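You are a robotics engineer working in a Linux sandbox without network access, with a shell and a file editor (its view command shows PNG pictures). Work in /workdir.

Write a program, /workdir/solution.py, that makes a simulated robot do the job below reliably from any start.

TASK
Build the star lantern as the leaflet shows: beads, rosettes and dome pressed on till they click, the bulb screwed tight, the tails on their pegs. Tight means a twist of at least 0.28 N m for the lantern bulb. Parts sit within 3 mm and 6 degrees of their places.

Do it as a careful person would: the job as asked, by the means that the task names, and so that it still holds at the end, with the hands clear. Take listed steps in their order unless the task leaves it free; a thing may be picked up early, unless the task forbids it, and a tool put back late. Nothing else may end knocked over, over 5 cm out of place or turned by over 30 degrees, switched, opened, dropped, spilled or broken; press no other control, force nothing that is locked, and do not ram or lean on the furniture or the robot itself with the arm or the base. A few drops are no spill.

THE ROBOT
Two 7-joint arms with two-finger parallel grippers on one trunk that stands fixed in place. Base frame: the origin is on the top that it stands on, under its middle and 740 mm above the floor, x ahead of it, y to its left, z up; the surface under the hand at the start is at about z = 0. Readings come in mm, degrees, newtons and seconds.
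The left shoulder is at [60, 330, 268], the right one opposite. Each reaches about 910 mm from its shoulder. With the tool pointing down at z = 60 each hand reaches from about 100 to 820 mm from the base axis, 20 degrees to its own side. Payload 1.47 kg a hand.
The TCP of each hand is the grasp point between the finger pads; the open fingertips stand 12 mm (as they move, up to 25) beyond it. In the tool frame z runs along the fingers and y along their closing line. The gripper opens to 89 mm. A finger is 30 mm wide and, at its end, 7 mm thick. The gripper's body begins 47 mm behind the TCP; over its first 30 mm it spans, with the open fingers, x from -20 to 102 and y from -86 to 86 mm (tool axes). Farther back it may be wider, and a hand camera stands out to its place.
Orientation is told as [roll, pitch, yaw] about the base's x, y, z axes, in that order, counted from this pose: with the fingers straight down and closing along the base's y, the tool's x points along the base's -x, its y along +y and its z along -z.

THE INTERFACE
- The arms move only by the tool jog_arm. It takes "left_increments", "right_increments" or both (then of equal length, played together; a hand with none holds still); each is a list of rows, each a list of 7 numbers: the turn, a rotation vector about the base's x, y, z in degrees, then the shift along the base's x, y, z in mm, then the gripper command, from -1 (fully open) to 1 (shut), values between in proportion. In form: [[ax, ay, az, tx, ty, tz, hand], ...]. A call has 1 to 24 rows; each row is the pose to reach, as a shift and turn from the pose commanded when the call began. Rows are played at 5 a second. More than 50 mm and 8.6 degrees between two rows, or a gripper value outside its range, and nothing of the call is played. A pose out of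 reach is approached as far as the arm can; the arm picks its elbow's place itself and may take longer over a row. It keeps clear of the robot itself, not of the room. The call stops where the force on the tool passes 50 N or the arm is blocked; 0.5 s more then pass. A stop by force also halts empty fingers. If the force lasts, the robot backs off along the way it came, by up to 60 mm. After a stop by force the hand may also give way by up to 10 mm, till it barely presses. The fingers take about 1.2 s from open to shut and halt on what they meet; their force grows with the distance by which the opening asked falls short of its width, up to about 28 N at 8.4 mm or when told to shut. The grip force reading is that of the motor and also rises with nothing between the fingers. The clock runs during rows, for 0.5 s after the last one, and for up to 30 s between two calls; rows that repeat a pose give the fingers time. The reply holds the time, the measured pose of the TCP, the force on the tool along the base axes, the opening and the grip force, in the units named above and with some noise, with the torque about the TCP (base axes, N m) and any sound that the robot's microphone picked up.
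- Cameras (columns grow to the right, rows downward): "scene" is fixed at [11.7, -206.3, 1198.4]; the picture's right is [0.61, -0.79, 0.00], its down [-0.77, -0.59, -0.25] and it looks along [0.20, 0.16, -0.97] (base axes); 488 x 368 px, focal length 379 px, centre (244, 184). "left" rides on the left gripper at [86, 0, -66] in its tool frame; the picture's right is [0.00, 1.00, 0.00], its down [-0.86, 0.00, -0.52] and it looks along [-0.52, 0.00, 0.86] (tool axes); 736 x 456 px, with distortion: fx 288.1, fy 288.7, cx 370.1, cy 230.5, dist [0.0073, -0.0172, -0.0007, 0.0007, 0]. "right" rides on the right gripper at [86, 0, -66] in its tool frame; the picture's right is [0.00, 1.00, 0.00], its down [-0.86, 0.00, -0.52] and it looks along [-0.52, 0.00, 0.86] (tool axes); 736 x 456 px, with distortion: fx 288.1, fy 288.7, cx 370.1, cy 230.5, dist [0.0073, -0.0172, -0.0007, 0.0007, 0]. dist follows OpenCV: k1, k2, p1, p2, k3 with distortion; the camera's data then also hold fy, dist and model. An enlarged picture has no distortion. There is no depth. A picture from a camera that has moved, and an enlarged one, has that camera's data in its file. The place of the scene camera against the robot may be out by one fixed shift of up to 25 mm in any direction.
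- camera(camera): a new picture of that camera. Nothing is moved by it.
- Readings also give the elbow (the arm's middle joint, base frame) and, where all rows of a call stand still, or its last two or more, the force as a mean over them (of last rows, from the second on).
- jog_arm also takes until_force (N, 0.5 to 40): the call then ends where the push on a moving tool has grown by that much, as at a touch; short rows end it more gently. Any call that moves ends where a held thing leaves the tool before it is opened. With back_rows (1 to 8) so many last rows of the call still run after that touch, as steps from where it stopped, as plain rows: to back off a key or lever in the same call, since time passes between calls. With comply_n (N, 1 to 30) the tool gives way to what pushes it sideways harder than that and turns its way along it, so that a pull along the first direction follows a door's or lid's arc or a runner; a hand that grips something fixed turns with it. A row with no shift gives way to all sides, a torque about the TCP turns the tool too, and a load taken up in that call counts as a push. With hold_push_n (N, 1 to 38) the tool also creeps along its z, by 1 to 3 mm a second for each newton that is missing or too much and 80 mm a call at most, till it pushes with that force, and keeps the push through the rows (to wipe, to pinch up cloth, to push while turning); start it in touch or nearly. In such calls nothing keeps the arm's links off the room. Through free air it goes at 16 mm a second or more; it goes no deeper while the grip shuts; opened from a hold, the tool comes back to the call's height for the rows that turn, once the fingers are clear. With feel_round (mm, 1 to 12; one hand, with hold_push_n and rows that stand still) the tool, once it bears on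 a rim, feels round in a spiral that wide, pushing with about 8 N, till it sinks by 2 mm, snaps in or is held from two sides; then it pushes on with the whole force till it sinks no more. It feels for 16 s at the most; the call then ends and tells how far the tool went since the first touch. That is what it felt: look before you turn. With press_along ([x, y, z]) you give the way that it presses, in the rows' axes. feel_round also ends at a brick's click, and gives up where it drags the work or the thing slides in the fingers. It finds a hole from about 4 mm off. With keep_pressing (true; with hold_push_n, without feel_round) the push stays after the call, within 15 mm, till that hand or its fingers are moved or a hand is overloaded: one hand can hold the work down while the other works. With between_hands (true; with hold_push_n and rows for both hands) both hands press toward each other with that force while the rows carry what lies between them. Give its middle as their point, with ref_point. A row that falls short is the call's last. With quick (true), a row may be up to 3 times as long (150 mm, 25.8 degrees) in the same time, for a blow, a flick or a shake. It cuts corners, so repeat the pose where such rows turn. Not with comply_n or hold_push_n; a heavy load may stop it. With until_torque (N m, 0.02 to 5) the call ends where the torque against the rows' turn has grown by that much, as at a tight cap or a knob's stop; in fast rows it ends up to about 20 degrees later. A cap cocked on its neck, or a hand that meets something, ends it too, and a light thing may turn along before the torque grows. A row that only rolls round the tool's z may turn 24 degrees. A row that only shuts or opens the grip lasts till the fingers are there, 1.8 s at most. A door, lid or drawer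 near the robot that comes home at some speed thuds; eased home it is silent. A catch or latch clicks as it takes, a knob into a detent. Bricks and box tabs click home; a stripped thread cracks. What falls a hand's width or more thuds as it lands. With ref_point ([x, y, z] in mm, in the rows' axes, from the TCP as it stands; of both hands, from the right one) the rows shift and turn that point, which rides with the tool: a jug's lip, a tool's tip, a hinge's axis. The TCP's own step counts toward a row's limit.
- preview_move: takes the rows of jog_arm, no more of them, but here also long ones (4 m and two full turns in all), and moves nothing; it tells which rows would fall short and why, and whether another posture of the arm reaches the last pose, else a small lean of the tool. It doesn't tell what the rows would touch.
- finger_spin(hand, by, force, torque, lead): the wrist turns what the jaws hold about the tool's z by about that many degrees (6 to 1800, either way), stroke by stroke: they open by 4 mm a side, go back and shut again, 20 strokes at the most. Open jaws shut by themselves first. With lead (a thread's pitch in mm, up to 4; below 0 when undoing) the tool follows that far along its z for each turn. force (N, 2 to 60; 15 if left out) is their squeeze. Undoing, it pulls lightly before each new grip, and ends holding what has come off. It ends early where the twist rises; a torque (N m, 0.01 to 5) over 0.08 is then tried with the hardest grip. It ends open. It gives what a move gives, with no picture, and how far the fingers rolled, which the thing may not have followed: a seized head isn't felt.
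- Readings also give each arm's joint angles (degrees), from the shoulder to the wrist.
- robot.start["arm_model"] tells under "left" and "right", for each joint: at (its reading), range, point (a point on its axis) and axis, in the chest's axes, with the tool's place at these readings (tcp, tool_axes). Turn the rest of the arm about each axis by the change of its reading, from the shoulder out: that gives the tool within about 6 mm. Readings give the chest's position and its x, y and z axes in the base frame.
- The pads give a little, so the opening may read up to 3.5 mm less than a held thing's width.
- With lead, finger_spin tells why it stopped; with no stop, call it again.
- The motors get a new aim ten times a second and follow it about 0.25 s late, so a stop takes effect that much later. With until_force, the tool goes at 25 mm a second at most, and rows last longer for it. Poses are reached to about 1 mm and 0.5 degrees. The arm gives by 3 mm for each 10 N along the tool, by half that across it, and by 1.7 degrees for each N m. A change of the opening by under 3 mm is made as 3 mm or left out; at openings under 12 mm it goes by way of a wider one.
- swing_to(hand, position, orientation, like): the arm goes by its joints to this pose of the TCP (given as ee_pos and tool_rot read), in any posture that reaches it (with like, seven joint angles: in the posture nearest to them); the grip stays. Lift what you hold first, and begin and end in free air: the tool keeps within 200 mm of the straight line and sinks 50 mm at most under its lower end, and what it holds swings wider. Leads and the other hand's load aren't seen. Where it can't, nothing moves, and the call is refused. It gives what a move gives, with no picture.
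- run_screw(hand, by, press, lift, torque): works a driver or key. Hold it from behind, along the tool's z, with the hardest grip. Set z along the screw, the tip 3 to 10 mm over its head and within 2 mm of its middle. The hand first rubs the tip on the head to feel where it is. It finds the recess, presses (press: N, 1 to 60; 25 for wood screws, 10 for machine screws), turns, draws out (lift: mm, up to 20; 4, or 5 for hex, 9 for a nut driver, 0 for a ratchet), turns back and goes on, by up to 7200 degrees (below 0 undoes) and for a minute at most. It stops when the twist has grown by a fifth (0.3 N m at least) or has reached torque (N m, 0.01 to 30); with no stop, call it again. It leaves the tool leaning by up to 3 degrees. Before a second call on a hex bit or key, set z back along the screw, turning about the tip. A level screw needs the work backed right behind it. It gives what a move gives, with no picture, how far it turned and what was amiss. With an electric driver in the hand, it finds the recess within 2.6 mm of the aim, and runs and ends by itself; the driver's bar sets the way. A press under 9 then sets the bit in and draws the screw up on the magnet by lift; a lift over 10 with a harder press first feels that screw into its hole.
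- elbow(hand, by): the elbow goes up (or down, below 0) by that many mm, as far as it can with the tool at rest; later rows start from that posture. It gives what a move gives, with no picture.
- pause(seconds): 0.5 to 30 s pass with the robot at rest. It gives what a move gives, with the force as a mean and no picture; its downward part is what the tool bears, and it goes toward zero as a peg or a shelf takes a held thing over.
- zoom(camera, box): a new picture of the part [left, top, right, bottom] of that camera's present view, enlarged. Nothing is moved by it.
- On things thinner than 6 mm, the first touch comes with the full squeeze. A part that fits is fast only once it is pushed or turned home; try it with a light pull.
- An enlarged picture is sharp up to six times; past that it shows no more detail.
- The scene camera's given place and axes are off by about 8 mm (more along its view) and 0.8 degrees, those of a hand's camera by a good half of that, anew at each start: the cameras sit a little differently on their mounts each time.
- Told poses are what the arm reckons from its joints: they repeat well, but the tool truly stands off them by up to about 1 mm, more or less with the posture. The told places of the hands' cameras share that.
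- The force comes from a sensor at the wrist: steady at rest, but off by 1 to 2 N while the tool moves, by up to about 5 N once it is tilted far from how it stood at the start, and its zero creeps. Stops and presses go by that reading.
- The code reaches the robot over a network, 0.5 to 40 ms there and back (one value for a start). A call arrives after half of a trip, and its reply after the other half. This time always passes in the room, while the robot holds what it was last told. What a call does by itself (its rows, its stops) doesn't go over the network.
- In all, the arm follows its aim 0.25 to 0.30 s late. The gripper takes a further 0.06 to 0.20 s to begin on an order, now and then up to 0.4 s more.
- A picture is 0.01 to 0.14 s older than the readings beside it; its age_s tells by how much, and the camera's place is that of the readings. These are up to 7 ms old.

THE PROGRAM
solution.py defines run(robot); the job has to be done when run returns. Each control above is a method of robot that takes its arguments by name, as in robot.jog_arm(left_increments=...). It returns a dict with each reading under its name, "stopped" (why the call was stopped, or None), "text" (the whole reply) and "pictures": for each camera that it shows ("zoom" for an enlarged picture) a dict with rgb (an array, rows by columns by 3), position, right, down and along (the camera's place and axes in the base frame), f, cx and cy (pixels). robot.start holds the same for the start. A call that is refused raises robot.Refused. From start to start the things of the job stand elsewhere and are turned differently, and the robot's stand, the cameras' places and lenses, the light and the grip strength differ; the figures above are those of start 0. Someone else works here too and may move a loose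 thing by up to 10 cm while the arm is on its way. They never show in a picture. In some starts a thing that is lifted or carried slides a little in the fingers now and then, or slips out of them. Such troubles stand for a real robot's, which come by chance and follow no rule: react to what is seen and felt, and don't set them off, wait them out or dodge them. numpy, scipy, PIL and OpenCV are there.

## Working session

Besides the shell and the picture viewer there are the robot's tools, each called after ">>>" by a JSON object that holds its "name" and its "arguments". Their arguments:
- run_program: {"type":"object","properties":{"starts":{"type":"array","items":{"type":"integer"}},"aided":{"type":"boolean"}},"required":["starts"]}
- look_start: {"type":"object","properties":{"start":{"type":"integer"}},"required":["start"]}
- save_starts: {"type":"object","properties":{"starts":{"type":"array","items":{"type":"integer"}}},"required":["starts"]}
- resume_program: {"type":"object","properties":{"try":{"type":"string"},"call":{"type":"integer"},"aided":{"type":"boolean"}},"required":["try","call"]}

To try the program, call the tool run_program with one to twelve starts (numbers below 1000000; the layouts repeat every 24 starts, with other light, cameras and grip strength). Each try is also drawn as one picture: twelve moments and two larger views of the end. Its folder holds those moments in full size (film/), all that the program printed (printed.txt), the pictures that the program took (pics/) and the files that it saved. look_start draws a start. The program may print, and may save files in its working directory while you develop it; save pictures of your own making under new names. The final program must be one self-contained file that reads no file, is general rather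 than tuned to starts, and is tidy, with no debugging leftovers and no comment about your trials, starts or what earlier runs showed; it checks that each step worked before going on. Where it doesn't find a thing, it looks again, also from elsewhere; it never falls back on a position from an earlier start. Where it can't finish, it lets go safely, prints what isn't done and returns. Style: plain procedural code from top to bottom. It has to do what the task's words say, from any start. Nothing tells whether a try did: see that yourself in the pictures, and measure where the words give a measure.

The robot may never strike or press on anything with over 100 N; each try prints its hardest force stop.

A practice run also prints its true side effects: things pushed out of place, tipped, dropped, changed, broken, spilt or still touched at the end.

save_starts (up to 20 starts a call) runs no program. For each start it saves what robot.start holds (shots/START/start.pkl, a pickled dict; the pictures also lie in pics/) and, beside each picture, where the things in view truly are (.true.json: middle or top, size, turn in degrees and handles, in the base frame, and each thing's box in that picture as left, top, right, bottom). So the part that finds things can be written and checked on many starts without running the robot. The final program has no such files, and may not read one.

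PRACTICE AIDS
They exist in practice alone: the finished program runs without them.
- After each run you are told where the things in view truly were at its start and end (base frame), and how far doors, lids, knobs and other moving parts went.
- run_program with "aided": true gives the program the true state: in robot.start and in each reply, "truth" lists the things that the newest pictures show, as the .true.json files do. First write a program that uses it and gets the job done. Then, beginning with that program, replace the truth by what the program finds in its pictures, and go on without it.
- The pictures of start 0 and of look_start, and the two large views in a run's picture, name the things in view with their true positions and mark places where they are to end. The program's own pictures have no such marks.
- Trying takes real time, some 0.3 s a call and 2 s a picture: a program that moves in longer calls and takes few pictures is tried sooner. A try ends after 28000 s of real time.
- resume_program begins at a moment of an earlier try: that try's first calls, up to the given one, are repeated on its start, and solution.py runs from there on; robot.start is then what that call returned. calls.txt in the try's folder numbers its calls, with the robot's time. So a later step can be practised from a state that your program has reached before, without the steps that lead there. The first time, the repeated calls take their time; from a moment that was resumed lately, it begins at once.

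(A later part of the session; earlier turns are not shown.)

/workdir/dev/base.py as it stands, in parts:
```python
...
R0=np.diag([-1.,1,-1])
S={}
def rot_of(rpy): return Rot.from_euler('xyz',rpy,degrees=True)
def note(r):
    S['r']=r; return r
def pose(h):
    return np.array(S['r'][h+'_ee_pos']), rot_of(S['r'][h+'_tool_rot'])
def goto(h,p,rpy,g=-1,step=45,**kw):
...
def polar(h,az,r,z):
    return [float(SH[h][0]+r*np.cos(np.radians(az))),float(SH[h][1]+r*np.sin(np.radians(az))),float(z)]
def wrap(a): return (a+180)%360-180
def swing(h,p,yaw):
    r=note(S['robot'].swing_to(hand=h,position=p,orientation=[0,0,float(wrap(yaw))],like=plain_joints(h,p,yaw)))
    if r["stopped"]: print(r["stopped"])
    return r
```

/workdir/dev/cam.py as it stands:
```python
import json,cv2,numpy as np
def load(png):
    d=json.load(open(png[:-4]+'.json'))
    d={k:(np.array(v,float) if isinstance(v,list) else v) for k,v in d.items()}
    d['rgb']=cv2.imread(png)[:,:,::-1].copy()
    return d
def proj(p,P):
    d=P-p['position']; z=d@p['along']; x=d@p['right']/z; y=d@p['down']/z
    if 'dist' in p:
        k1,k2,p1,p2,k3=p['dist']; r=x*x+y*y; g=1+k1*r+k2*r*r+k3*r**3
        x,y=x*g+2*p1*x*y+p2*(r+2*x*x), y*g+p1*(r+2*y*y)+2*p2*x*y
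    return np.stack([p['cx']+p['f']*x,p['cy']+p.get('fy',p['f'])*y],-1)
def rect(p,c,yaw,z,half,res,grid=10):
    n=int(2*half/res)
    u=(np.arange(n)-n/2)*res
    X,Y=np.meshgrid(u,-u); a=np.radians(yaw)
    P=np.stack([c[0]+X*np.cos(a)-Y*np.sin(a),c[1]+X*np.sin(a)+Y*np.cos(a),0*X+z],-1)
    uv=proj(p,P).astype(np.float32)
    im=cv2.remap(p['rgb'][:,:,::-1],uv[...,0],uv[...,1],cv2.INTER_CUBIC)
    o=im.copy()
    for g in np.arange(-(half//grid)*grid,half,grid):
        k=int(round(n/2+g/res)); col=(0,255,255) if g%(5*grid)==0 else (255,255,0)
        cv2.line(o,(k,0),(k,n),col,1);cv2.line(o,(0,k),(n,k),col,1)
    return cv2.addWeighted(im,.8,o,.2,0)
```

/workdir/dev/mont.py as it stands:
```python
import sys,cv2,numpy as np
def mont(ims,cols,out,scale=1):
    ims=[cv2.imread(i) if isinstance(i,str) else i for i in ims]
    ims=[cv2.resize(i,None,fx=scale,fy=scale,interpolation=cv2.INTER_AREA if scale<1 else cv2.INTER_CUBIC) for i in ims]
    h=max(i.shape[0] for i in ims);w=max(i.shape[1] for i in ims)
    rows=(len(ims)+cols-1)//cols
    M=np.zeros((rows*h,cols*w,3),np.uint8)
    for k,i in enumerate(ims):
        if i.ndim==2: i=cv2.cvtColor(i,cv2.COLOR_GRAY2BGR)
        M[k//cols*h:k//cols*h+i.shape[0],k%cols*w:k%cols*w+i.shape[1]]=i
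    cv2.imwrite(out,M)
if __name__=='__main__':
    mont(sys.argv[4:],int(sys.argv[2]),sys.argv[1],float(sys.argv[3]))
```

>>> {"name": "run_program", "arguments": {"starts": [36,37,38,39,40,41,42,43,44,45,46,47], "aided": true}}

```text
start 36: the program ran to its end; ended at 42 s after 28 calls; force stops 0; side effects: none; picture: runs/008_start36/film.png
truly, at the start (base frame, mm): lantern frame middle [323.0, -226.0, 21.0], turned -90.0 degrees; red star point middle [203.0, -20.0, 10.0], turned -7.0 degrees; red star point middle [227.0, 84.0, 10.0], turned 40.0 degrees; red star point middle [104.0, 147.0, 10.0], turned -120.0 degrees; red star point middle [279.0, 341.0, 10.0], turned -116.0 degrees; red star point middle [396.0, 26.0, 10.0], turned 11.0 degrees; blue collar middle [498.0, 342.0, 9.0], turned -91.0 degrees; pink lantern tail middle [379.0, 165.0, 7.0], turned 55.0 degrees; pink lantern tail middle [533.0, 156.0, 7.0], turned 46.0 degrees; yellow bead middle [343.0, -405.0, 9.0], turned 99.0 degrees; green rosette middle [321.0, -630.0, 9.0], turned -51.0 degrees; yellow bead middle [618.0, -436.0, 9.0], turned 9.0 degrees; green rosette middle [378.0, -569.0, 9.0], turned 88.0 degrees; yellow bead middle [194.0, -547.0, 9.0], turned 171.0 degrees; green rosette middle [181.0, -413.0, 9.0], turned 62.0 degrees; yellow bead middle [521.0, -498.0, 9.0], turned -93.0 degrees
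truly, at the end (base frame, mm): lantern frame middle [323.0, -226.0, 21.0], turned -90.0 degrees; red star point middle [203.0, -20.0, 10.0], turned -7.0 degrees; red star point middle [227.0, 84.0, 10.0], turned 40.0 degrees; red star point middle [104.0, 147.0, 10.0], turned -120.0 degrees; red star point middle [279.0, 341.0, 10.0], turned -116.0 degrees; red star point middle [396.0, 26.0, 10.0], turned 11.0 degrees; blue collar middle [498.0, 342.0, 9.0], turned -91.0 degrees; pink lantern tail middle [379.0, 165.0, 7.0], turned 55.0 degrees; pink lantern tail middle [533.0, 156.0, 7.0], turned 46.0 degrees; yellow bead middle [343.0, -405.0, 9.0], turned 99.0 degrees; green rosette middle [321.0, -630.0, 9.0], turned -51.0 degrees; yellow bead middle [618.0, -436.0, 9.0], turned 9.0 degrees; green rosette middle [378.0, -569.0, 9.0], turned 88.0 degrees; yellow bead middle [194.0, -547.0, 9.0], turned 171.0 degrees; green rosette middle [181.0, -413.0, 9.0], turned 62.0 degrees; yellow bead middle [521.0, -498.0, 9.0], turned -93.0 degrees

start 37: the program ran to its end; ended at 42 s after 28 calls; force stops 0; side effects: none; picture: runs/008_start37/film.png
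truly, at the start (base frame, mm): lantern frame middle [378.0, -136.0, 21.0], turned -86.0 degrees; red star point middle [130.0, -34.0, 10.0], turned -133.0 degrees; red star point middle [154.0, 250.0, 10.0], turned 4.0 degrees; red star point middle [355.0, 353.0, 10.0], turned -112.0 degrees; red star point middle [228.0, 418.0, 10.0], turned 152.0 degrees; red star point middle [301.0, 228.0, 10.0], turned 166.0 degrees; blue collar middle [511.0, 328.0, 9.0], turned 167.0 degrees; pink lantern tail middle [474.0, 509.0, 7.0], turned 170.0 degrees; pink lantern tail middle [430.0, 443.0, 7.0], turned -180.0 degrees; yellow bead middle [482.0, -332.0, 9.0], turned -162.0 degrees; green rosette middle [463.0, -393.0, 9.0], turned -90.0 degrees; yellow bead middle [456.0, -442.0, 9.0], turned -22.0 degrees; green rosette middle [328.0, -328.0, 9.0], turned -146.0 degrees; yellow bead middle [174.0, -335.0, 9.0], turned 149.0 degrees; green rosette middle [264.0, -418.0, 9.0], turned -113.0 degrees; yellow bead middle [518.0, -377.0, 9.0], turned -153.0 degrees
truly, at the end (base frame, mm): lantern frame middle [378.0, -136.0, 21.0], turned -86.0 degrees; red star point middle [130.0, -34.0, 10.0], turned -133.0 degrees; red star point middle [154.0, 250.0, 10.0], turned 4.0 degrees; red star point middle [355.0, 353.0, 10.0], turned -112.0 degrees; red star point middle [228.0, 418.0, 10.0], turned 152.0 degrees; red star point middle [301.0, 228.0, 10.0], turned 166.0 degrees; blue collar middle [511.0, 328.0, 9.0], turned 167.0 degrees; pink lantern tail middle [474.0, 509.0, 7.0], turned 170.0 degrees; pink lantern tail middle [430.0, 443.0, 7.0], turned -180.0 degrees; yellow bead middle [482.0, -332.0, 9.0], turned -162.0 degrees; green rosette middle [463.0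, -393.0, 9.0], turned -90.0 degrees; yellow bead middle [456.0, -442.0, 9.0], turned -22.0 degrees; green rosette middle [328.0, -328.0, 9.0], turned -146.0 degrees; yellow bead middle [174.0, -335.0, 9.0], turned 149.0 degrees; green rosette middle [264.0, -418.0, 9.0], turned -113.0 degrees; yellow bead middle [518.0, -377.0, 9.0], turned -153.0 degrees

start 38: the program ran to its end; ended at 42 s after 28 calls; force stops 0; side effects: none; picture: runs/008_start38/film.png
truly, at the start (base frame, mm): lantern frame middle [365.0, -205.0, 21.0], turned -89.0 degrees; red star point middle [264.0, 56.0, 10.0], turned 144.0 degrees; red star point middle [229.0, 163.0, 10.0], turned -5.0 degrees; red star point middle [304.0, 261.0, 10.0], turned 1.0 degrees; red star point middle [52.0, 182.0, 10.0], turned 105.0 degrees; red star point middle [488.0, 39.0, 10.0], turned 105.0 degrees; blue collar middle [490.0, 172.0, 9.0], turned 166.0 degrees; pink lantern tail middle [437.0, 283.0, 7.0], turned 175.0 degrees; pink lantern tail middle [354.0, 376.0, 7.0], turned -28.0 degrees; yellow bead middle [250.0, -618.0, 9.0], turned -150.0 degrees; green rosette middle [628.0, -508.0, 9.0], turned 99.0 degrees; yellow bead middle [573.0, -490.0, 9.0], turned -146.0 degrees; green rosette middle [296.0, -384.0, 9.0], turned -106.0 degrees; yellow bead middle [426.0, -502.0, 9.0], turned -179.0 degrees; green rosette middle [137.0, -469.0, 9.0], turned 142.0 degrees; yellow bead middle [298.0, -472.0, 9.0], turned -140.0 degrees
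truly, at the end (base frame, mm): lantern frame middle [365.0, -205.0, 21.0], turned -89.0 degrees; red star point middle [264.0, 56.0, 10.0], turned 144.0 degrees; red star point middle [229.0, 163.0, 10.0], turned -5.0 degrees; red star point middle [304.0, 261.0, 10.0], turned 1.0 degrees; red star point middle [52.0, 182.0, 10.0], turned 105.0 degrees; red star point middle [488.0, 39.0, 10.0], turned 105.0 degrees; blue collar middle [490.0, 172.0, 9.0], turned 166.0 degrees; pink lantern tail middle [437.0, 283.0, 7.0], turned 175.0 degrees; pink lantern tail middle [354.0, 376.0, 7.0], turned -28.0 degrees; yellow bead middle [250.0, -618.0, 9.0], turned -150.0 degrees; green rosette middle [628.0, -508.0, 9.0], turned 99.0 degrees; yellow bead middle [573.0, -490.0, 9.0], turned -146.0 degrees; green rosette middle [296.0, -384.0, 9.0], turned -106.0 degrees; yellow bead middle [426.0, -502.0, 9.0], turned -179.0 degrees; green rosette middle [137.0, -469.0, 9.0], turned 142.0 degrees; yellow bead middle [298.0, -472.0, 9.0], turned -140.0 degrees

start 39: the program ran to its end; ended at 42 s after 28 calls; force stops 0; side effects: none; picture: runs/008_start39/film.png
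truly, at the start (base frame, mm): lantern frame middle [303.0, -142.0, 21.0], turned 95.0 degrees; red star point middle [288.0, 75.0, 10.0], turned -4.0 degrees; red star point middle [280.0, 157.0, 10.0], turned 0.0 degrees; red star point middle [218.0, 371.0, 10.0], turned 41.0 degrees; red star point middle [101.0, 99.0, 10.0], turned 79.0 degrees; red star point middle [447.0, 126.0, 10.0], turned 117.0 degrees; blue collar middle [629.0, 171.0, 9.0], turned 157.0 degrees; pink lantern tail middle [408.0, 240.0, 7.0], turned 159.0 degrees; pink lantern tail middle [367.0, 381.0, 7.0], turned 18.0 degrees; yellow bead middle [457.0, -556.0, 9.0], turned 9.0 degrees; green rosette middle [161.0, -418.0, 9.0], turned 137.0 degrees; yellow bead middle [376.0, -364.0, 9.0], turned -11.0 degrees; green rosette middle [585.0, -415.0, 9.0], turned -48.0 degrees; yellow bead middle [466.0, -337.0, 9.0], turned -124.0 degrees; green rosette middle [248.0, -603.0, 9.0], turned -123.0 degrees; yellow bead middle [318.0, -448.0, 9.0], turned -37.0 degrees
truly, at the end (base frame, mm): lantern frame middle [303.0, -142.0, 21.0], turned 95.0 degrees; red star point middle [288.0, 75.0, 10.0], turned -4.0 degrees; red star point middle [280.0, 157.0, 10.0], turned 0.0 degrees; red star point middle [218.0, 371.0, 10.0], turned 41.0 degrees; red star point middle [101.0, 99.0, 10.0], turned 79.0 degrees; red star point middle [447.0, 126.0, 10.0], turned 117.0 degrees; blue collar middle [629.0, 171.0, 9.0], turned 157.0 degrees; pink lantern tail middle [408.0, 240.0, 7.0], turned 159.0 degrees; pink lantern tail middle [367.0, 381.0, 7.0], turned 18.0 degrees; yellow bead middle [457.0, -556.0, 9.0], turned 9.0 degrees; green rosette middle [161.0, -418.0, 9.0], turned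 137.0 degrees; yellow bead middle [376.0, -364.0, 9.0], turned -11.0 degrees; green rosette middle [585.0, -415.0, 9.0], turned -48.0 degrees; yellow bead middle [466.0, -337.0, 9.0], turned -124.0 degrees; green rosette middle [248.0, -603.0, 9.0], turned -123.0 degrees; yellow bead middle [318.0, -448.0, 9.0], turned -37.0 degrees

start 40: the program ran to its end; ended at 44 s after 28 calls; force stops 0; side effects: none; picture: runs/008_start40/film.png
truly, at the start (base frame, mm): lantern frame middle [381.0, -158.0, 21.0], turned 1.0 degrees; red star point middle [277.0, 53.0, 10.0], turned 166.0 degrees; red star point middle [285.0, 169.0, 10.0], turned -5.0 degrees; red star point middle [116.0, 183.0, 10.0], turned 148.0 degrees; red star point middle [200.0, 351.0, 10.0], turned 96.0 degrees; red star point middle [455.0, 48.0, 10.0], turned -22.0 degrees; blue collar middle [406.0, 178.0, 9.0], turned -85.0 degrees; pink lantern tail middle [630.0, 343.0, 7.0], turned 55.0 degrees; pink lantern tail middle [381.0, 320.0, 7.0], turned -32.0 degrees; yellow bead middle [447.0, -350.0, 9.0], turned 132.0 degrees; green rosette middle [237.0, -413.0, 9.0], turned -47.0 degrees; yellow bead middle [482.0, -446.0, 9.0], turned 154.0 degrees; green rosette middle [316.0, -391.0, 9.0], turned 9.0 degrees; yellow bead middle [520.0, -385.0, 9.0], turned 112.0 degrees; yellow bead middle [178.0, -263.0, 9.0], turned 151.0 degrees; green rosette middle [532.0, -487.0, 9.0], turned 150.0 degrees
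truly, at the end (base frame, mm): lantern frame middle [381.0, -158.0, 21.0], turned 1.0 degrees; red star point middle [277.0, 53.0, 10.0], turned 166.0 degrees; red star point middle [285.0, 169.0, 10.0], turned -5.0 degrees; red star point middle [116.0, 183.0, 10.0], turned 148.0 degrees; red star point middle [200.0, 351.0, 10.0], turned 96.0 degrees; red star point middle [455.0, 48.0, 10.0], turned -22.0 degrees; blue collar middle [406.0, 178.0, 9.0], turned -85.0 degrees; pink lantern tail middle [630.0, 343.0, 7.0], turned 55.0 degrees; pink lantern tail middle [381.0, 320.0, 7.0], turned -32.0 degrees; yellow bead middle [447.0, -350.0, 9.0], turned 132.0 degrees; green rosette middle [237.0, -413.0, 9.0], turned -47.0 degrees; yellow bead middle [482.0, -446.0, 9.0], turned 154.0 degrees; green rosette middle [316.0, -391.0, 9.0], turned 9.0 degrees; yellow bead middle [520.0, -385.0, 9.0], turned 112.0 degrees; green rosette middle [145.0, -171.0, 9.0], turned -86.0 degrees; yellow bead middle [178.0, -263.0, 9.0], turned 151.0 degrees

start 41: the program ran to its end; ended at 44 s after 28 calls; force stops 0; side effects: none; picture: runs/008_start41/film.png
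truly, at the start (base frame, mm): lantern frame middle [344.0, -206.0, 21.0], turned -92.0 degrees; red star point middle [270.0, 59.0, 10.0], turned -168.0 degrees; red star point middle [145.0, 189.0, 10.0], turned 37.0 degrees; red star point middle [197.0, 313.0, 10.0], turned 103.0 degrees; red star point middle [329.0, 395.0, 10.0], turned -71.0 degrees; red star point middle [441.0, 12.0, 10.0], turned 20.0 degrees; blue collar middle [341.0, 226.0, 9.0], turned -131.0 degrees; pink lantern tail middle [559.0, 311.0, 7.0], turned -111.0 degrees; pink lantern tail middle [515.0, 172.0, 7.0], turned -92.0 degrees; yellow bead middle [571.0, -434.0, 9.0], turned -64.0 degrees; green rosette middle [644.0, -417.0, 9.0], turned 128.0 degrees; yellow bead middle [303.0, -378.0, 9.0], turned 26.0 degrees; green rosette middle [258.0, -623.0, 9.0], turned -140.0 degrees; yellow bead middle [340.0, -418.0, 9.0], turned -87.0 degrees; green rosette middle [482.0, -422.0, 9.0], turned 85.0 degrees; yellow bead middle [440.0, -575.0, 9.0], turned 9.0 degrees
truly, at the end (base frame, mm): lantern frame middle [344.0, -206.0, 21.0], turned -92.0 degrees; red star point middle [270.0, 59.0, 10.0], turned -168.0 degrees; red star point middle [145.0, 189.0, 10.0], turned 37.0 degrees; red star point middle [197.0, 313.0, 10.0], turned 103.0 degrees; red star point middle [329.0, 395.0, 10.0], turned -71.0 degrees; red star point middle [441.0, 12.0, 10.0], turned 20.0 degrees; blue collar middle [341.0, 226.0, 9.0], turned -131.0 degrees; pink lantern tail middle [559.0, 311.0, 7.0], turned -111.0 degrees; pink lantern tail middle [515.0, 172.0, 7.0], turned -92.0 degrees; yellow bead middle [571.0, -434.0, 9.0], turned -64.0 degrees; green rosette middle [644.0, -417.0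, 9.0], turned 128.0 degrees; yellow bead middle [303.0, -378.0, 9.0], turned 26.0 degrees; green rosette middle [258.0, -623.0, 9.0], turned -140.0 degrees; yellow bead middle [340.0, -418.0, 9.0], turned -87.0 degrees; green rosette middle [482.0, -422.0, 9.0], turned 85.0 degrees; yellow bead middle [440.0, -575.0, 9.0], turned 9.0 degrees

start 42: the program ran to its end; ended at 40 s after 28 calls; force stops 0; side effects: none; picture: runs/008_start42/film.png
truly, at the start (base frame, mm): lantern frame middle [269.0, -113.0, 21.0], turned 8.0 degrees; red star point middle [257.0, 131.0, 10.0], turned 9.0 degrees; red star point middle [140.0, 190.0, 10.0], turned -93.0 degrees; red star point middle [497.0, 464.0, 10.0], turned -138.0 degrees; red star point middle [292.0, 449.0, 10.0], turned 40.0 degrees; red star point middle [412.0, 150.0, 10.0], turned 111.0 degrees; blue collar middle [413.0, 285.0, 9.0], turned -99.0 degrees; pink lantern tail middle [430.0, 375.0, 7.0], turned -180.0 degrees; pink lantern tail middle [604.0, 335.0, 7.0], turned -167.0 degrees; yellow bead middle [528.0, -346.0, 9.0], turned -161.0 degrees; green rosette middle [305.0, -402.0, 9.0], turned 162.0 degrees; yellow bead middle [458.0, -164.0, 9.0], turned -5.0 degrees; green rosette middle [630.0, -306.0, 9.0], turned -91.0 degrees; yellow bead middle [354.0, -340.0, 9.0], turned -130.0 degrees; green rosette middle [400.0, -402.0, 9.0], turned -180.0 degrees; yellow bead middle [279.0, -490.0, 9.0], turned -43.0 degrees
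truly, at the end (base frame, mm): lantern frame middle [269.0, -113.0, 21.0], turned 8.0 degrees; red star point middle [257.0, 131.0, 10.0], turned 9.0 degrees; red star point middle [140.0, 190.0, 10.0], turned -93.0 degrees; red star point middle [497.0, 464.0, 10.0], turned -138.0 degrees; red star point middle [292.0, 449.0, 10.0], turned 40.0 degrees; red star point middle [412.0, 150.0, 10.0], turned 111.0 degrees; blue collar middle [413.0, 285.0, 9.0], turned -99.0 degrees; pink lantern tail middle [430.0, 375.0, 7.0], turned -180.0 degrees; pink lantern tail middle [604.0, 335.0, 7.0], turned -167.0 degrees; yellow bead middle [528.0, -346.0, 9.0], turned -161.0 degrees; green rosette middle [305.0, -402.0, 9.0], turned 162.0 degrees; yellow bead middle [458.0, -164.0, 9.0], turned -5.0 degrees; green rosette middle [630.0, -306.0, 9.0], turned -91.0 degrees; yellow bead middle [354.0, -340.0, 9.0], turned -130.0 degrees; green rosette middle [400.0, -402.0, 9.0], turned -180.0 degrees; yellow bead middle [279.0, -490.0, 9.0], turned -43.0 degrees

start 43: the program ran to its end; ended at 41 s after 28 calls; force stops 0; side effects: none; picture: runs/008_start43/film.png
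truly, at the start (base frame, mm): lantern frame middle [338.0, -211.0, 21.0], turned -90.0 degrees; red star point middle [245.0, 13.0, 10.0], turned -40.0 degrees; red star point middle [189.0, 137.0, 10.0], turned -21.0 degrees; red star point middle [615.0, 239.0, 10.0], turned 88.0 degrees; red star point middle [399.0, 351.0, 10.0], turned -170.0 degrees; red star point middle [451.0, 6.0, 10.0], turned -38.0 degrees; blue collar middle [366.0, 147.0, 9.0], turned 88.0 degrees; pink lantern tail middle [222.0, 258.0, 7.0], turned -69.0 degrees; pink lantern tail middle [185.0, 382.0, 7.0], turned 5.0 degrees; yellow bead middle [397.0, -488.0, 9.0], turned -153.0 degrees; green rosette middle [333.0, -475.0, 9.0], turned 74.0 degrees; yellow bead middle [279.0, -489.0, 9.0], turned 58.0 degrees; green rosette middle [670.0, -381.0, 9.0], turned 68.0 degrees; yellow bead middle [315.0, -402.0, 9.0], turned -135.0 degrees; green rosette middle [267.0, -568.0, 9.0], turned -140.0 degrees; yellow bead middle [604.0, -511.0, 9.0], turned -74.0 degrees
truly, at the end (base frame, mm): lantern frame middle [338.0, -211.0, 21.0], turned -90.0 degrees; red star point middle [245.0, 13.0, 10.0], turned -40.0 degrees; red star point middle [189.0, 137.0, 10.0], turned -21.0 degrees; red star point middle [615.0, 239.0, 10.0], turned 88.0 degrees; red star point middle [399.0, 351.0, 10.0], turned -170.0 degrees; red star point middle [451.0, 6.0, 10.0], turned -38.0 degrees; blue collar middle [366.0, 147.0, 9.0], turned 88.0 degrees; pink lantern tail middle [222.0, 258.0, 7.0], turned -69.0 degrees; pink lantern tail middle [185.0, 382.0, 7.0], turned 5.0 degrees; yellow bead middle [397.0, -488.0, 9.0], turned -153.0 degrees; green rosette middle [333.0, -475.0, 9.0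], turned 74.0 degrees; yellow bead middle [279.0, -489.0, 9.0], turned 58.0 degrees; green rosette middle [670.0, -381.0, 9.0], turned 68.0 degrees; yellow bead middle [315.0, -402.0, 9.0], turned -135.0 degrees; green rosette middle [267.0, -568.0, 9.0], turned -140.0 degrees; yellow bead middle [604.0, -511.0, 9.0], turned -74.0 degrees

start 44: the program ran to its end; ended at 42 s after 28 calls; force stops 0; side effects: none; picture: runs/008_start44/film.png
truly, at the start (base frame, mm): lantern frame middle [374.0, -234.0, 21.0], turned -87.0 degrees; red star point middle [286.0, -12.0, 10.0], turned 25.0 degrees; red star point middle [148.0, 157.0, 10.0], turned 33.0 degrees; red star point middle [233.0, 306.0, 10.0], turned 158.0 degrees; red star point middle [356.0, 383.0, 10.0], turned -6.0 degrees; red star point middle [471.0, 1.0, 10.0], turned -173.0 degrees; blue collar middle [393.0, 160.0, 9.0], turned -99.0 degrees; pink lantern tail middle [550.0, 228.0, 7.0], turned 90.0 degrees; pink lantern tail middle [389.0, 281.0, 7.0], turned 154.0 degrees; yellow bead middle [463.0, -428.0, 9.0], turned 49.0 degrees; green rosette middle [218.0, -490.0, 9.0], turned 8.0 degrees; yellow bead middle [182.0, -415.0, 9.0], turned -29.0 degrees; green rosette middle [294.0, -488.0, 9.0], turned -117.0 degrees; yellow bead middle [243.0, -585.0, 9.0], turned 71.0 degrees; green rosette middle [131.0, -195.0, 9.0], turned 118.0 degrees; yellow bead middle [126.0, -533.0, 9.0], turned -30.0 degrees
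truly, at the end (base frame, mm): lantern frame middle [374.0, -234.0, 21.0], turned -87.0 degrees; red star point middle [286.0, -12.0, 10.0], turned 25.0 degrees; red star point middle [148.0, 157.0, 10.0], turned 33.0 degrees; red star point middle [233.0, 306.0, 10.0], turned 158.0 degrees; red star point middle [356.0, 383.0, 10.0], turned -6.0 degrees; red star point middle [471.0, 1.0, 10.0], turned -173.0 degrees; blue collar middle [393.0, 160.0, 9.0], turned -99.0 degrees; pink lantern tail middle [550.0, 228.0, 7.0], turned 90.0 degrees; pink lantern tail middle [389.0, 281.0, 7.0], turned 154.0 degrees; yellow bead middle [463.0, -428.0, 9.0], turned 49.0 degrees; yellow bead middle [182.0, -415.0, 9.0], turned -29.0 degrees; green rosette middle [294.0, -488.0, 9.0], turned -117.0 degrees; green rosette middle [131.0, -195.0, 9.0], turned 118.0 degrees; green rosette middle [568.0, -558.0, 9.0], turned 26.0 degrees; yellow bead middle [594.0, -461.0, 9.0], turned 80.0 degrees; green rosette middle [319.0, -418.0, 9.0], turned 43.0 degrees

start 45: the program ran to its end; ended at 41 s after 28 calls; force stops 0; side effects: none; picture: runs/008_start45/film.png
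truly, at the start (base frame, mm): lantern frame middle [310.0, -118.0, 21.0], turned 178.0 degrees; red star point middle [307.0, 105.0, 10.0], turned -157.0 degrees; red star point middle [297.0, 227.0, 10.0], turned 10.0 degrees; red star point middle [279.0, 352.0, 10.0], turned -3.0 degrees; red star point middle [258.0, 507.0, 10.0], turned -179.0 degrees; red star point middle [421.0, 123.0, 10.0], turned 94.0 degrees; blue collar middle [423.0, 261.0, 9.0], turned -94.0 degrees; pink lantern tail middle [598.0, 383.0, 7.0], turned -49.0 degrees; pink lantern tail middle [457.0, 435.0, 7.0], turned 129.0 degrees; yellow bead middle [483.0, -195.0, 9.0], turned 82.0 degrees; green rosette middle [204.0, -306.0, 9.0], turned -155.0 degrees; yellow bead middle [324.0, -295.0, 9.0], turned -155.0 degrees; green rosette middle [415.0, -469.0, 9.0], turned -91.0 degrees; yellow bead middle [460.0, -292.0, 9.0], turned -135.0 degrees; green rosette middle [295.0, -489.0, 9.0], turned 46.0 degrees; yellow bead middle [137.0, -436.0, 9.0], turned -105.0 degrees
truly, at the end (base frame, mm): lantern frame middle [310.0, -118.0, 21.0], turned 178.0 degrees; red star point middle [307.0, 105.0, 10.0], turned -157.0 degrees; red star point middle [297.0, 227.0, 10.0], turned 10.0 degrees; red star point middle [279.0, 352.0, 10.0], turned -3.0 degrees; red star point middle [258.0, 507.0, 10.0], turned -179.0 degrees; red star point middle [421.0, 123.0, 10.0], turned 94.0 degrees; blue collar middle [423.0, 261.0, 9.0], turned -94.0 degrees; pink lantern tail middle [598.0, 383.0, 7.0], turned -49.0 degrees; pink lantern tail middle [457.0, 435.0, 7.0], turned 129.0 degrees; yellow bead middle [483.0, -195.0, 9.0], turned 82.0 degrees; green rosette middle [204.0, -306.0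, 9.0], turned -155.0 degrees; yellow bead middle [324.0, -295.0, 9.0], turned -155.0 degrees; green rosette middle [415.0, -469.0, 9.0], turned -91.0 degrees; yellow bead middle [460.0, -292.0, 9.0], turned -135.0 degrees; green rosette middle [295.0, -489.0, 9.0], turned 46.0 degrees; yellow bead middle [137.0, -436.0, 9.0], turned -105.0 degrees

start 46: the program ran to its end; ended at 44 s after 28 calls; force stops 0; side effects: none; picture: runs/008_start46/film.png
truly, at the start (base frame, mm): lantern frame middle [381.0, 443.0, 21.0], turned -175.0 degrees; red star point middle [92.0, 535.0, 10.0], turned -141.0 degrees; red star point middle [270.0, 733.0, 10.0], turned -8.0 degrees; red star point middle [316.0, 998.0, 10.0], turned -11.0 degrees; red star point middle [174.0, 862.0, 10.0], turned -157.0 degrees; red star point middle [436.0, 650.0, 10.0], turned -1.0 degrees; blue collar middle [410.0, 771.0, 9.0], turned -82.0 degrees; pink lantern tail middle [638.0, 876.0, 7.0], turned -23.0 degrees; pink lantern tail middle [563.0, 768.0, 7.0], turned 128.0 degrees; yellow bead middle [366.0, 78.0, 9.0], turned 168.0 degrees; green rosette middle [497.0, 233.0, 9.0], turned 137.0 degrees; yellow bead middle [269.0, 117.0, 9.0], turned 69.0 degrees; green rosette middle [131.0, 140.0, 9.0], turned -37.0 degrees; yellow bead middle [460.0, 175.0, 9.0], turned -100.0 degrees; green rosette middle [175.0, 269.0, 9.0], turned -179.0 degrees; yellow bead middle [551.0, 219.0, 9.0], turned 160.0 degrees
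truly, at the end (base frame, mm): lantern frame middle [381.0, 443.0, 21.0], turned -175.0 degrees; red star point middle [92.0, 535.0, 10.0], turned -141.0 degrees; red star point middle [270.0, 733.0, 10.0], turned -8.0 degrees; red star point middle [316.0, 998.0, 10.0], turned -11.0 degrees; red star point middle [174.0, 862.0, 10.0], turned -157.0 degrees; red star point middle [436.0, 650.0, 10.0], turned -1.0 degrees; blue collar middle [410.0, 771.0, 9.0], turned -82.0 degrees; pink lantern tail middle [638.0, 876.0, 7.0], turned -23.0 degrees; pink lantern tail middle [563.0, 768.0, 7.0], turned 128.0 degrees; yellow bead middle [366.0, 78.0, 9.0], turned 168.0 degrees; green rosette middle [497.0, 233.0, 9.0], turned 137.0 degrees; yellow bead middle [269.0, 117.0, 9.0], turned 69.0 degrees; green rosette middle [131.0, 140.0, 9.0], turned -37.0 degrees; yellow bead middle [460.0, 175.0, 9.0], turned -100.0 degrees; green rosette middle [175.0, 269.0, 9.0], turned -179.0 degrees; yellow bead middle [551.0, 219.0, 9.0], turned 160.0 degrees

start 47: the program ran to its end; ended at 40 s after 28 calls; force stops 0; side effects: none; picture: runs/008_start47/film.png
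truly, at the start (base frame, mm): lantern frame middle [264.0, -133.0, 21.0], turned 176.0 degrees; red star point middle [298.0, 102.0, 10.0], turned -3.0 degrees; red star point middle [403.0, 171.0, 10.0], turned -94.0 degrees; red star point middle [222.0, 234.0, 10.0], turned -180.0 degrees; red star point middle [184.0, 382.0, 10.0], turned 101.0 degrees; red star point middle [508.0, 60.0, 10.0], turned -11.0 degrees; blue collar middle [526.0, 184.0, 9.0], turned -24.0 degrees; pink lantern tail middle [364.0, 311.0, 7.0], turned 25.0 degrees; pink lantern tail middle [495.0, 378.0, 7.0], turned -172.0 degrees; yellow bead middle [471.0, -346.0, 9.0], turned -144.0 degrees; green rosette middle [335.0, -451.0, 9.0], turned 125.0 degrees; yellow bead middle [553.0, -475.0, 9.0], turned -112.0 degrees; green rosette middle [142.0, -547.0, 9.0], turned -1.0 degrees; yellow bead middle [417.0, -325.0, 9.0], turned 58.0 degrees; green rosette middle [402.0, -535.0, 9.0], turned 129.0 degrees; yellow bead middle [221.0, -421.0, 9.0], turned 45.0 degrees
truly, at the end (base frame, mm): lantern frame middle [264.0, -133.0, 21.0], turned 176.0 degrees; red star point middle [298.0, 102.0, 10.0], turned -3.0 degrees; red star point middle [403.0, 171.0, 10.0], turned -94.0 degrees; red star point middle [222.0, 234.0, 10.0], turned -180.0 degrees; red star point middle [184.0, 382.0, 10.0], turned 101.0 degrees; red star point middle [508.0, 60.0, 10.0], turned -11.0 degrees; blue collar middle [526.0, 184.0, 9.0], turned -24.0 degrees; pink lantern tail middle [364.0, 311.0, 7.0], turned 25.0 degrees; pink lantern tail middle [495.0, 378.0, 7.0], turned -172.0 degrees; yellow bead middle [471.0, -346.0, 9.0], turned -144.0 degrees; green rosette middle [335.0, -451.0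, 9.0], turned 125.0 degrees; yellow bead middle [553.0, -475.0, 9.0], turned -112.0 degrees; green rosette middle [142.0, -547.0, 9.0], turned -1.0 degrees; yellow bead middle [417.0, -325.0, 9.0], turned 58.0 degrees; green rosette middle [402.0, -535.0, 9.0], turned 129.0 degrees; yellow bead middle [221.0, -421.0, 9.0], turned 45.0 degrees
```

```bash
cd /workdir
cat dev/base.py > solution.py; cat >> solution.py <<'E'
def camto(h,target,dist,pitch,yaw=0):
    R=rot_of([0,pitch,yaw]).as_matrix()@R0
    along=R@np.array([-0.52,0,0.855])
    c=np.array(target)-along*dist
    p=c-R@np.array([86,0,-66.])
    return goto(h,p,[0,pitch,yaw])
def run(robot):
    S['robot']=robot; note(robot.start)
    h='right'
    swing(h,polar(h,-75,300,200),105)
    for r in (200,170,140,120,100):
        for psi in (90,135,180,225,270):
            p0,r0=pose(h); d=np.array(polar(h,-75,r,25))-p0
            o=robot.preview_move(right_increments=[[0,0,psi-180,float(d[0]),float(d[1]),0],[0,0,psi-180,*map(float,d)]])
            print(r,psi,o['text'].replace('\n',' | '))
    print({k:v for k,v in o.items() if k!='truth'})
    for r in (200,170,140,120,100):
        for psi in (90,180,270):
            try:
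                o=note(robot.swing_to(hand=h,position=polar(h,-85,r,90),orientation=[0,0,float(wrap(-85+psi))]))
                print(r,psi,o['right_ee_pos'],o['right_tool_rot'],o['right_joint angles'],o['right_elbow'],o['stopped'])
                if psi==180: robot.camera(camera='scene')
            except robot.Refused as e: print(r,psi,'refused',e)
    swing(h,[60,-700,120],90)
    for g in (-1,-.6,-.2,.2,.5,.75,1):
        goto(h,[60,-700,40],[0,0,90],g)
        note(robot.jog_arm(right_increments=[[0]*6+[g]]*3))
        robot.camera(camera=h)
        o=note(robot.jog_arm(right_increments=[[0,0,0,0,0,-2*k,g] for k in range(1,20)],until_force=4))
        o2=note(robot.pause(seconds=0.6))
        o3=note(robot.jog_arm(right_increments=[[0,0,0,0,0,-2,g]]*3))
        print(g,o['right_width'],o['stopped'],[(x['right_ee_pos'][2],x['right_wrist_force'][2]) for x in (o,o2,o3)])
    print(o['text'])
E
```

```text
(no output)
```

>>> {"name": "run_program", "arguments": {"starts": [14], "aided": true}}

```text
start 14: the program crashed; ended at 3 s after 2 calls; force stops 0; side effects: none; picture: runs/009_start14/film.png
truly, at the start (base frame, mm): lantern frame middle [365.0, -205.0, 21.0], turned -89.0 degrees; red star point middle [264.0, 56.0, 10.0], turned 144.0 degrees; red star point middle [229.0, 163.0, 10.0], turned -5.0 degrees; red star point middle [304.0, 261.0, 10.0], turned 1.0 degrees; red star point middle [488.0, 39.0, 10.0], turned 105.0 degrees; blue collar middle [490.0, 172.0, 9.0], turned 166.0 degrees; pink lantern tail middle [437.0, 283.0, 7.0], turned 175.0 degrees; pink lantern tail middle [354.0, 376.0, 7.0], turned -28.0 degrees; yellow bead middle [250.0, -618.0, 9.0], turned -150.0 degrees; green rosette middle [628.0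, -508.0, 9.0], turned 99.0 degrees; yellow bead middle [573.0, -490.0, 9.0], turned -146.0 degrees; green rosette middle [296.0, -384.0, 9.0], turned -106.0 degrees; yellow bead middle [426.0, -502.0, 9.0], turned -179.0 degrees; green rosette middle [137.0, -469.0, 9.0], turned 142.0 degrees; yellow bead middle [298.0, -472.0, 9.0], turned -140.0 degrees; green rosette middle [513.0, -441.0, 9.0], turned -106.0 degrees
truly, at the end (base frame, mm): lantern frame middle [365.0, -205.0, 21.0], turned -89.0 degrees; red star point middle [264.0, 56.0, 10.0], turned 144.0 degrees; red star point middle [229.0, 163.0, 10.0], turned -5.0 degrees; red star point middle [304.0, 261.0, 10.0], turned 1.0 degrees; red star point middle [488.0, 39.0, 10.0], turned 105.0 degrees; blue collar middle [490.0, 172.0, 9.0], turned 166.0 degrees; pink lantern tail middle [437.0, 283.0, 7.0], turned 175.0 degrees; pink lantern tail middle [354.0, 376.0, 7.0], turned -28.0 degrees; yellow bead middle [250.0, -618.0, 9.0], turned -150.0 degrees; green rosette middle [628.0, -508.0, 9.0], turned 99.0 degrees; yellow bead middle [573.0, -490.0, 9.0], turned -146.0 degrees; green rosette middle [296.0, -384.0, 9.0], turned -106.0 degrees; yellow bead middle [426.0, -502.0, 9.0], turned -179.0 degrees; green rosette middle [137.0, -469.0, 9.0], turned 142.0 degrees; yellow bead middle [298.0, -472.0, 9.0], turned -140.0 degrees; green rosette middle [513.0, -441.0, 9.0], turned -106.0 degrees
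Traceback (most recent call last):
  File "solution.py", line 56, in run
    o=robot.preview_move(right_increments=[[0,0,psi-180,float(d[0]),float(d[1]),0],[0,0,psi-180,*map(float,d)]])
Refused: a row must be a list of 7 entries
```

```bash
cd /workdir; sed -i 's/float(d\[1\]),0\],\[0,0,psi-180,\*map(float,d)\]\]/float(d[1]),0,0],[0,0,psi-180,*map(float,d),0]]/' solution.py
```

```text
(no output)
```

>>> {"name": "run_program", "arguments": {"starts": [14], "aided": true}}

```text
start 14: the program ran to its end; ended at 83 s after 88 calls; force stops 0; side effects: none; picture: runs/010_start14/film.png
truly, at the start (base frame, mm): lantern frame middle [365.0, -205.0, 21.0], turned -89.0 degrees; red star point middle [264.0, 56.0, 10.0], turned 144.0 degrees; red star point middle [229.0, 163.0, 10.0], turned -5.0 degrees; red star point middle [304.0, 261.0, 10.0], turned 1.0 degrees; red star point middle [488.0, 39.0, 10.0], turned 105.0 degrees; blue collar middle [490.0, 172.0, 9.0], turned 166.0 degrees; pink lantern tail middle [437.0, 283.0, 7.0], turned 175.0 degrees; pink lantern tail middle [354.0, 376.0, 7.0], turned -28.0 degrees; yellow bead middle [250.0, -618.0, 9.0], turned -150.0 degrees; green rosette middle [628.0, -508.0, 9.0], turned 99.0 degrees; yellow bead middle [573.0, -490.0, 9.0], turned -146.0 degrees; green rosette middle [296.0, -384.0, 9.0], turned -106.0 degrees; yellow bead middle [426.0, -502.0, 9.0], turned -179.0 degrees; green rosette middle [137.0, -469.0, 9.0], turned 142.0 degrees; yellow bead middle [298.0, -472.0, 9.0], turned -140.0 degrees; green rosette middle [513.0, -441.0, 9.0], turned -106.0 degrees
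truly, at the end (base frame, mm): lantern frame middle [365.0, -205.0, 21.0], turned -89.0 degrees; red star point middle [264.0, 56.0, 10.0], turned 144.0 degrees; red star point middle [229.0, 163.0, 10.0], turned -5.0 degrees; red star point middle [304.0, 261.0, 10.0], turned 1.0 degrees; red star point middle [488.0, 39.0, 10.0], turned 105.0 degrees; blue collar middle [490.0, 172.0, 9.0], turned 166.0 degrees; pink lantern tail middle [437.0, 283.0, 7.0], turned 175.0 degrees; pink lantern tail middle [354.0, 376.0, 7.0], turned -28.0 degrees; yellow bead middle [250.0, -618.0, 9.0], turned -150.0 degrees; green rosette middle [628.0, -508.0, 9.0], turned 99.0 degrees; yellow bead middle [573.0, -490.0, 9.0], turned -146.0 degrees; green rosette middle [296.0, -384.0, 9.0], turned -106.0 degrees; yellow bead middle [426.0, -502.0, 9.0], turned -179.0 degrees; green rosette middle [137.0, -469.0, 9.0], turned 142.0 degrees; yellow bead middle [298.0, -472.0, 9.0], turned -140.0 degrees; green rosette middle [513.0, -441.0, 9.0], turned -106.0 degrees
here; nothing moved
100 180 refused it found no way there; nothing moved
100 270 refused it found no way there; nothing moved
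-1 88.7 stopped in row 16 (right hand): the force on the tool changed by as much as was asked; the commanded pose now lies on the row's line, as far along as the tool got [(12.1, 0.6), (12.2, 0.5), (12.0, 4.9)]
-0.6 71.6 stopped in row 13 (right hand): the force on the tool changed by as much as was asked; the commanded pose now lies on the row's line, as far along as the tool got [(18.3, 1.2), (18.3, 1.0), (18.0, 4.4)]
-0.2 53.6 stopped in row 10 (right hand): the force on the tool changed by as much as was asked; the commanded pose now lies on the row's line, as far along as the tool got [(22.0, 0.5), (22.0, 0.3), (22.0, 5.2)]
0.2 35.5 stopped in row 9 (right hand): the force on the tool changed by as much as was asked; the commanded pose now lies on the row's line, as far along as the tool got [(24.1, 0.6), (24.1, 0.3), (24.0, 4.8)]
0.5 22.4 stopped in row 9 (right hand): the force on the tool changed by as much as was asked; the commanded pose now lies on the row's line, as far along as the tool got [(25.0, 0.2), (25.0, 0.3), (25.0, 5.2)]
0.75 10.9 stopped in row 9 (right hand): the force on the tool changed by as much as was asked; the commanded pose now lies on the row's line, as far along as the tool got [(25.1, 0.6), (25.0, 0.4), (24.9, 4.8)]
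1 0.0 stopped in row 9 (right hand): the force on the tool changed by as much as was asked; the commanded pose now lies on the row's line, as far along as the tool got [(24.2, 0.8), (24.2, 0.4), (24.1, 5.0)]
time_s: 80.7
left_ee_pos: [462.3, 20.9, 333.7]
left_tool_rot: [0.0, 0.0, 0.0]
left_wrist_force: [0.4, 0.0, 0.1]
left_wrist_torque: [0.0, 0.06, 0.0]
left_width: 88.7
left_finger_force: 0.0
left_joint angles: [27.8, 5.7, 10.4, 92.9, -1.0, 81.5, -141.7]
left_elbow: [126.8, 283.9, 554.0]
right_ee_pos: [59.6, -700.4, 24.2]
right_tool_rot: [-0.3, 0.2, 90.3]
right_wrist_force: [-0.3, 0.1, 0.8]
right_wrist_torque: [0.0, -0.05, 0.0]
right_width: 0.0
right_finger_force: 22.7
right_joint angles: [-85.5, 6.5, -4.4, 149.9, 1.9, 23.5, -2.0]
right_elbow: [63.0, -414.8, 553.1]
right joints allow a turn about the tool's z of: [180.0, -180.0]
chest position: [-0.0, -0.1, 268.0]
chest axes: [[1.0, 0.0, 0.0], [0.0, 1.0, 0.0], [0.0, 0.0, 1.0]]
stopped in row 9 (right hand): the force on the tool changed by as much as was asked; the commanded pose now lies on the row's line, as far along as the tool got
```

```bash
cd /workdir; head -41 runs/010_start14/printed.txt | cut -c1-420; python3 dev/mont.py pics/a.png 4 0.6 $(ls runs/010_start14/pics/*.png | tail -n +4)
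```

```text
200 90 every row is in reach
200 135 every row is in reach
200 180 every row is in reach
200 225 every row is in reach
200 270 every row is in reach
170 90 right hand would fall short: row 2 (row 2: joint 2, 4 at its end (1 is at the shoulder); short by 24.0 mm and 0.0 degrees; another posture of the arm reaches the last pose)
170 135 right hand would fall short: row 2 (row 2: joint 2, 4 at its end (1 is at the shoulder); short by 24.0 mm and 0.0 degrees; another posture of the arm reaches the last pose)
170 180 right hand would fall short: row 2 (row 2: joint 2, 4 at its end (1 is at the shoulder); short by 24.0 mm and 0.0 degrees; another posture of the arm reaches the last pose)
170 225 right hand would fall short: row 2 (row 2: joint 2, 4 at its end (1 is at the shoulder); short by 24.0 mm and 0.0 degrees; another posture of the arm reaches the last pose)
170 270 right hand would fall short: row 2 (row 2: joint 2, 4 at its end (1 is at the shoulder); short by 24.0 mm and 0.0 degrees; another posture of the arm reaches the last pose)
140 90 right hand would fall short: row 1, 2 (row 1: the arm would meet the robot's body; short by 12.0 mm and 6.0 degrees; no clear posture reaches the last pose from here; it does with the tool turned by [14.0, 4.0, 0.0] degrees about the base axes)
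140 135 right hand would fall short: row 2 (row 2: joint 2, 4 at its end (1 is at the shoulder); short by 74.0 mm and 0.0 degrees; another posture of the arm reaches the last pose)
140 180 right hand would fall short: row 2 (row 2: joint 2, 4 at its end (1 is at the shoulder); short by 74.0 mm and 0.0 degrees; another posture of the arm reaches the last pose)
140 225 right hand would fall short: row 2 (row 2: joint 2, 4 at its end (1 is at the shoulder); short by 74.0 mm and 0.0 degrees; another posture of the arm reaches the last pose)
140 270 right hand would fall short: row 1, 2 (row 1: the arm would meet the robot's body; short by 19.0 mm and 10.0 degrees; no clear posture reaches the last pose from here; it does with the tool turned by [14.0, 4.0, 0.0] degrees about the base axes)
120 90 right hand would fall short: row 1, 2 (row 1: the arm would meet the robot's body; short by 31.0 mm and 16.0 degrees; no clear posture reaches the last pose from here)
120 135 right hand would fall short: row 1, 2 (row 1: the arm would meet the robot's body; short by 19.0 mm and 5.0 degrees; another posture of the arm reaches the last pose)
120 180 right hand would fall short: row 1, 2 (row 1: the arm would meet the robot's body; short by 18.0 mm and 0.0 degrees; no clear posture reaches the last pose from here; it does with the tool turned by [14.0, 4.0, 0.0] degrees about the base axes)
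120 225 right hand would fall short: row 1, 2 (row 1: the arm would meet the robot's body; short by 4.0 mm and 1.0 degrees; no clear posture reaches the last pose from here; it does with the tool turned by [13.0, -8.0, 0.0] degrees about the base axes)
120 270 right hand would fall short: row 1, 2 (row 1: the arm would meet the robot's body; short by 33.0 mm and 16.0 degrees; no clear posture reaches the last pose from here)
100 90 right hand would fall short: row 1, 2 (row 1: the arm would meet the robot's body; short by 49.0 mm and 21.0 degrees; no clear posture reaches the last pose from here)
100 135 right hand would fall short: row 1, 2 (row 1: the arm would meet the robot's body; short by 19.0 mm and 4.0 degrees; no clear posture reaches the last pose from here)
100 180 right hand would fall short: row 1, 2 (row 1: the arm would meet the robot's body; short by 39.0 mm and 0.0 degrees; no clear posture reaches the last pose from here; it does with the tool turned by [15.0, 26.0, 0.0] degrees about the base axes)
100 225 right hand would fall short: row 1, 2 (row 1: the arm would meet the robot's body; short by 22.0 mm and 5.0 degrees; no clear posture reaches the last pose from here)
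100 270 right hand would fall short: row 1, 2 (row 1: the arm would meet the robot's body; short by 46.0 mm and 20.0 degrees; no clear posture reaches the last pose from here)
{'stopped': None, 'text': "right hand would fall short: row 1, 2 (row 1: the arm would meet the robot's body; short by 46.0 mm and 20.0 degrees; no clear posture reaches the last pose from here)", 'right hand would fall short': "row 1, 2 (row 1: the arm would meet the robot's body; short by 46.0 mm and 20.0 degrees; no clear posture reaches the last pose from here)", 'pictures': {}}
200 90 [77.1, -528.9, 90.0] [0.1, 0.1, 5.1] [-37.8, -75.0, -59.6, 174.5, -58.5, 78.0, 132.2] [-186.0, -195.9, 370.1] None
200 180 [77.6, -529.2, 89.9] [-0.1, 0.1, 95.1] [-30.8, -87.8, -65.5, 173.3, -65.5, 90.4, 48.1] [-215.1, -222.1, 300.9] None
200 270 [77.6, -529.3, 89.7] [-0.1, 0.1, -174.9] [-29.6, -89.7, -66.3, 173.0, -66.3, 92.4, -41.1] [-217.9, -227.1, 291.2] None
170 90 [74.8, -499.3, 90.2] [-0.1, 0.2, 4.7] [-43.6, -87.9, -57.4, 179.7, -57.7, 88.1, 131.4] [-182.1, -160.9, 306.9] None
170 180 [75.1, -499.5, 89.8] [-0.1, 0.0, 95.0] [-40.2, -93.0, -60.9, 179.0, -60.9, 93.4, 44.0] [-194.2, -175.1, 278.1] None
170 270 [75.3, -499.4, 89.4] [-0.1, 0.1, -175.0] [-40.2, -92.8, -61.0, 179.0, -60.9, 93.2, -46.1] [-193.9, -175.1, 278.9] None
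140 90 refused it found no way there; nothing moved
140 180 [72.1, -469.5, 89.9] [0.1, 0.1, 95.2] [-4.8, 81.1, -117.8, 174.4, -118.3, -83.6, 85.0] [341.0, -399.8, 338.0] None
140 270 refused it found no way there; nothing moved
120 90 refused it found no way there; nothing moved
120 180 [70.6, -449.1, 89.7] [-0.1, 0.2, 95.2] [1.6, 71.9, -125.2, 176.7, -125.9, -74.0, 89.1] [329.9, -366.1, 388.0] None
120 270 refused it found no way there; nothing moved
100 90 refused it found no way there; nothing moved
100 180 refused it found no way there; nothing moved
100 270 refused it found no way there; nothing moved
```

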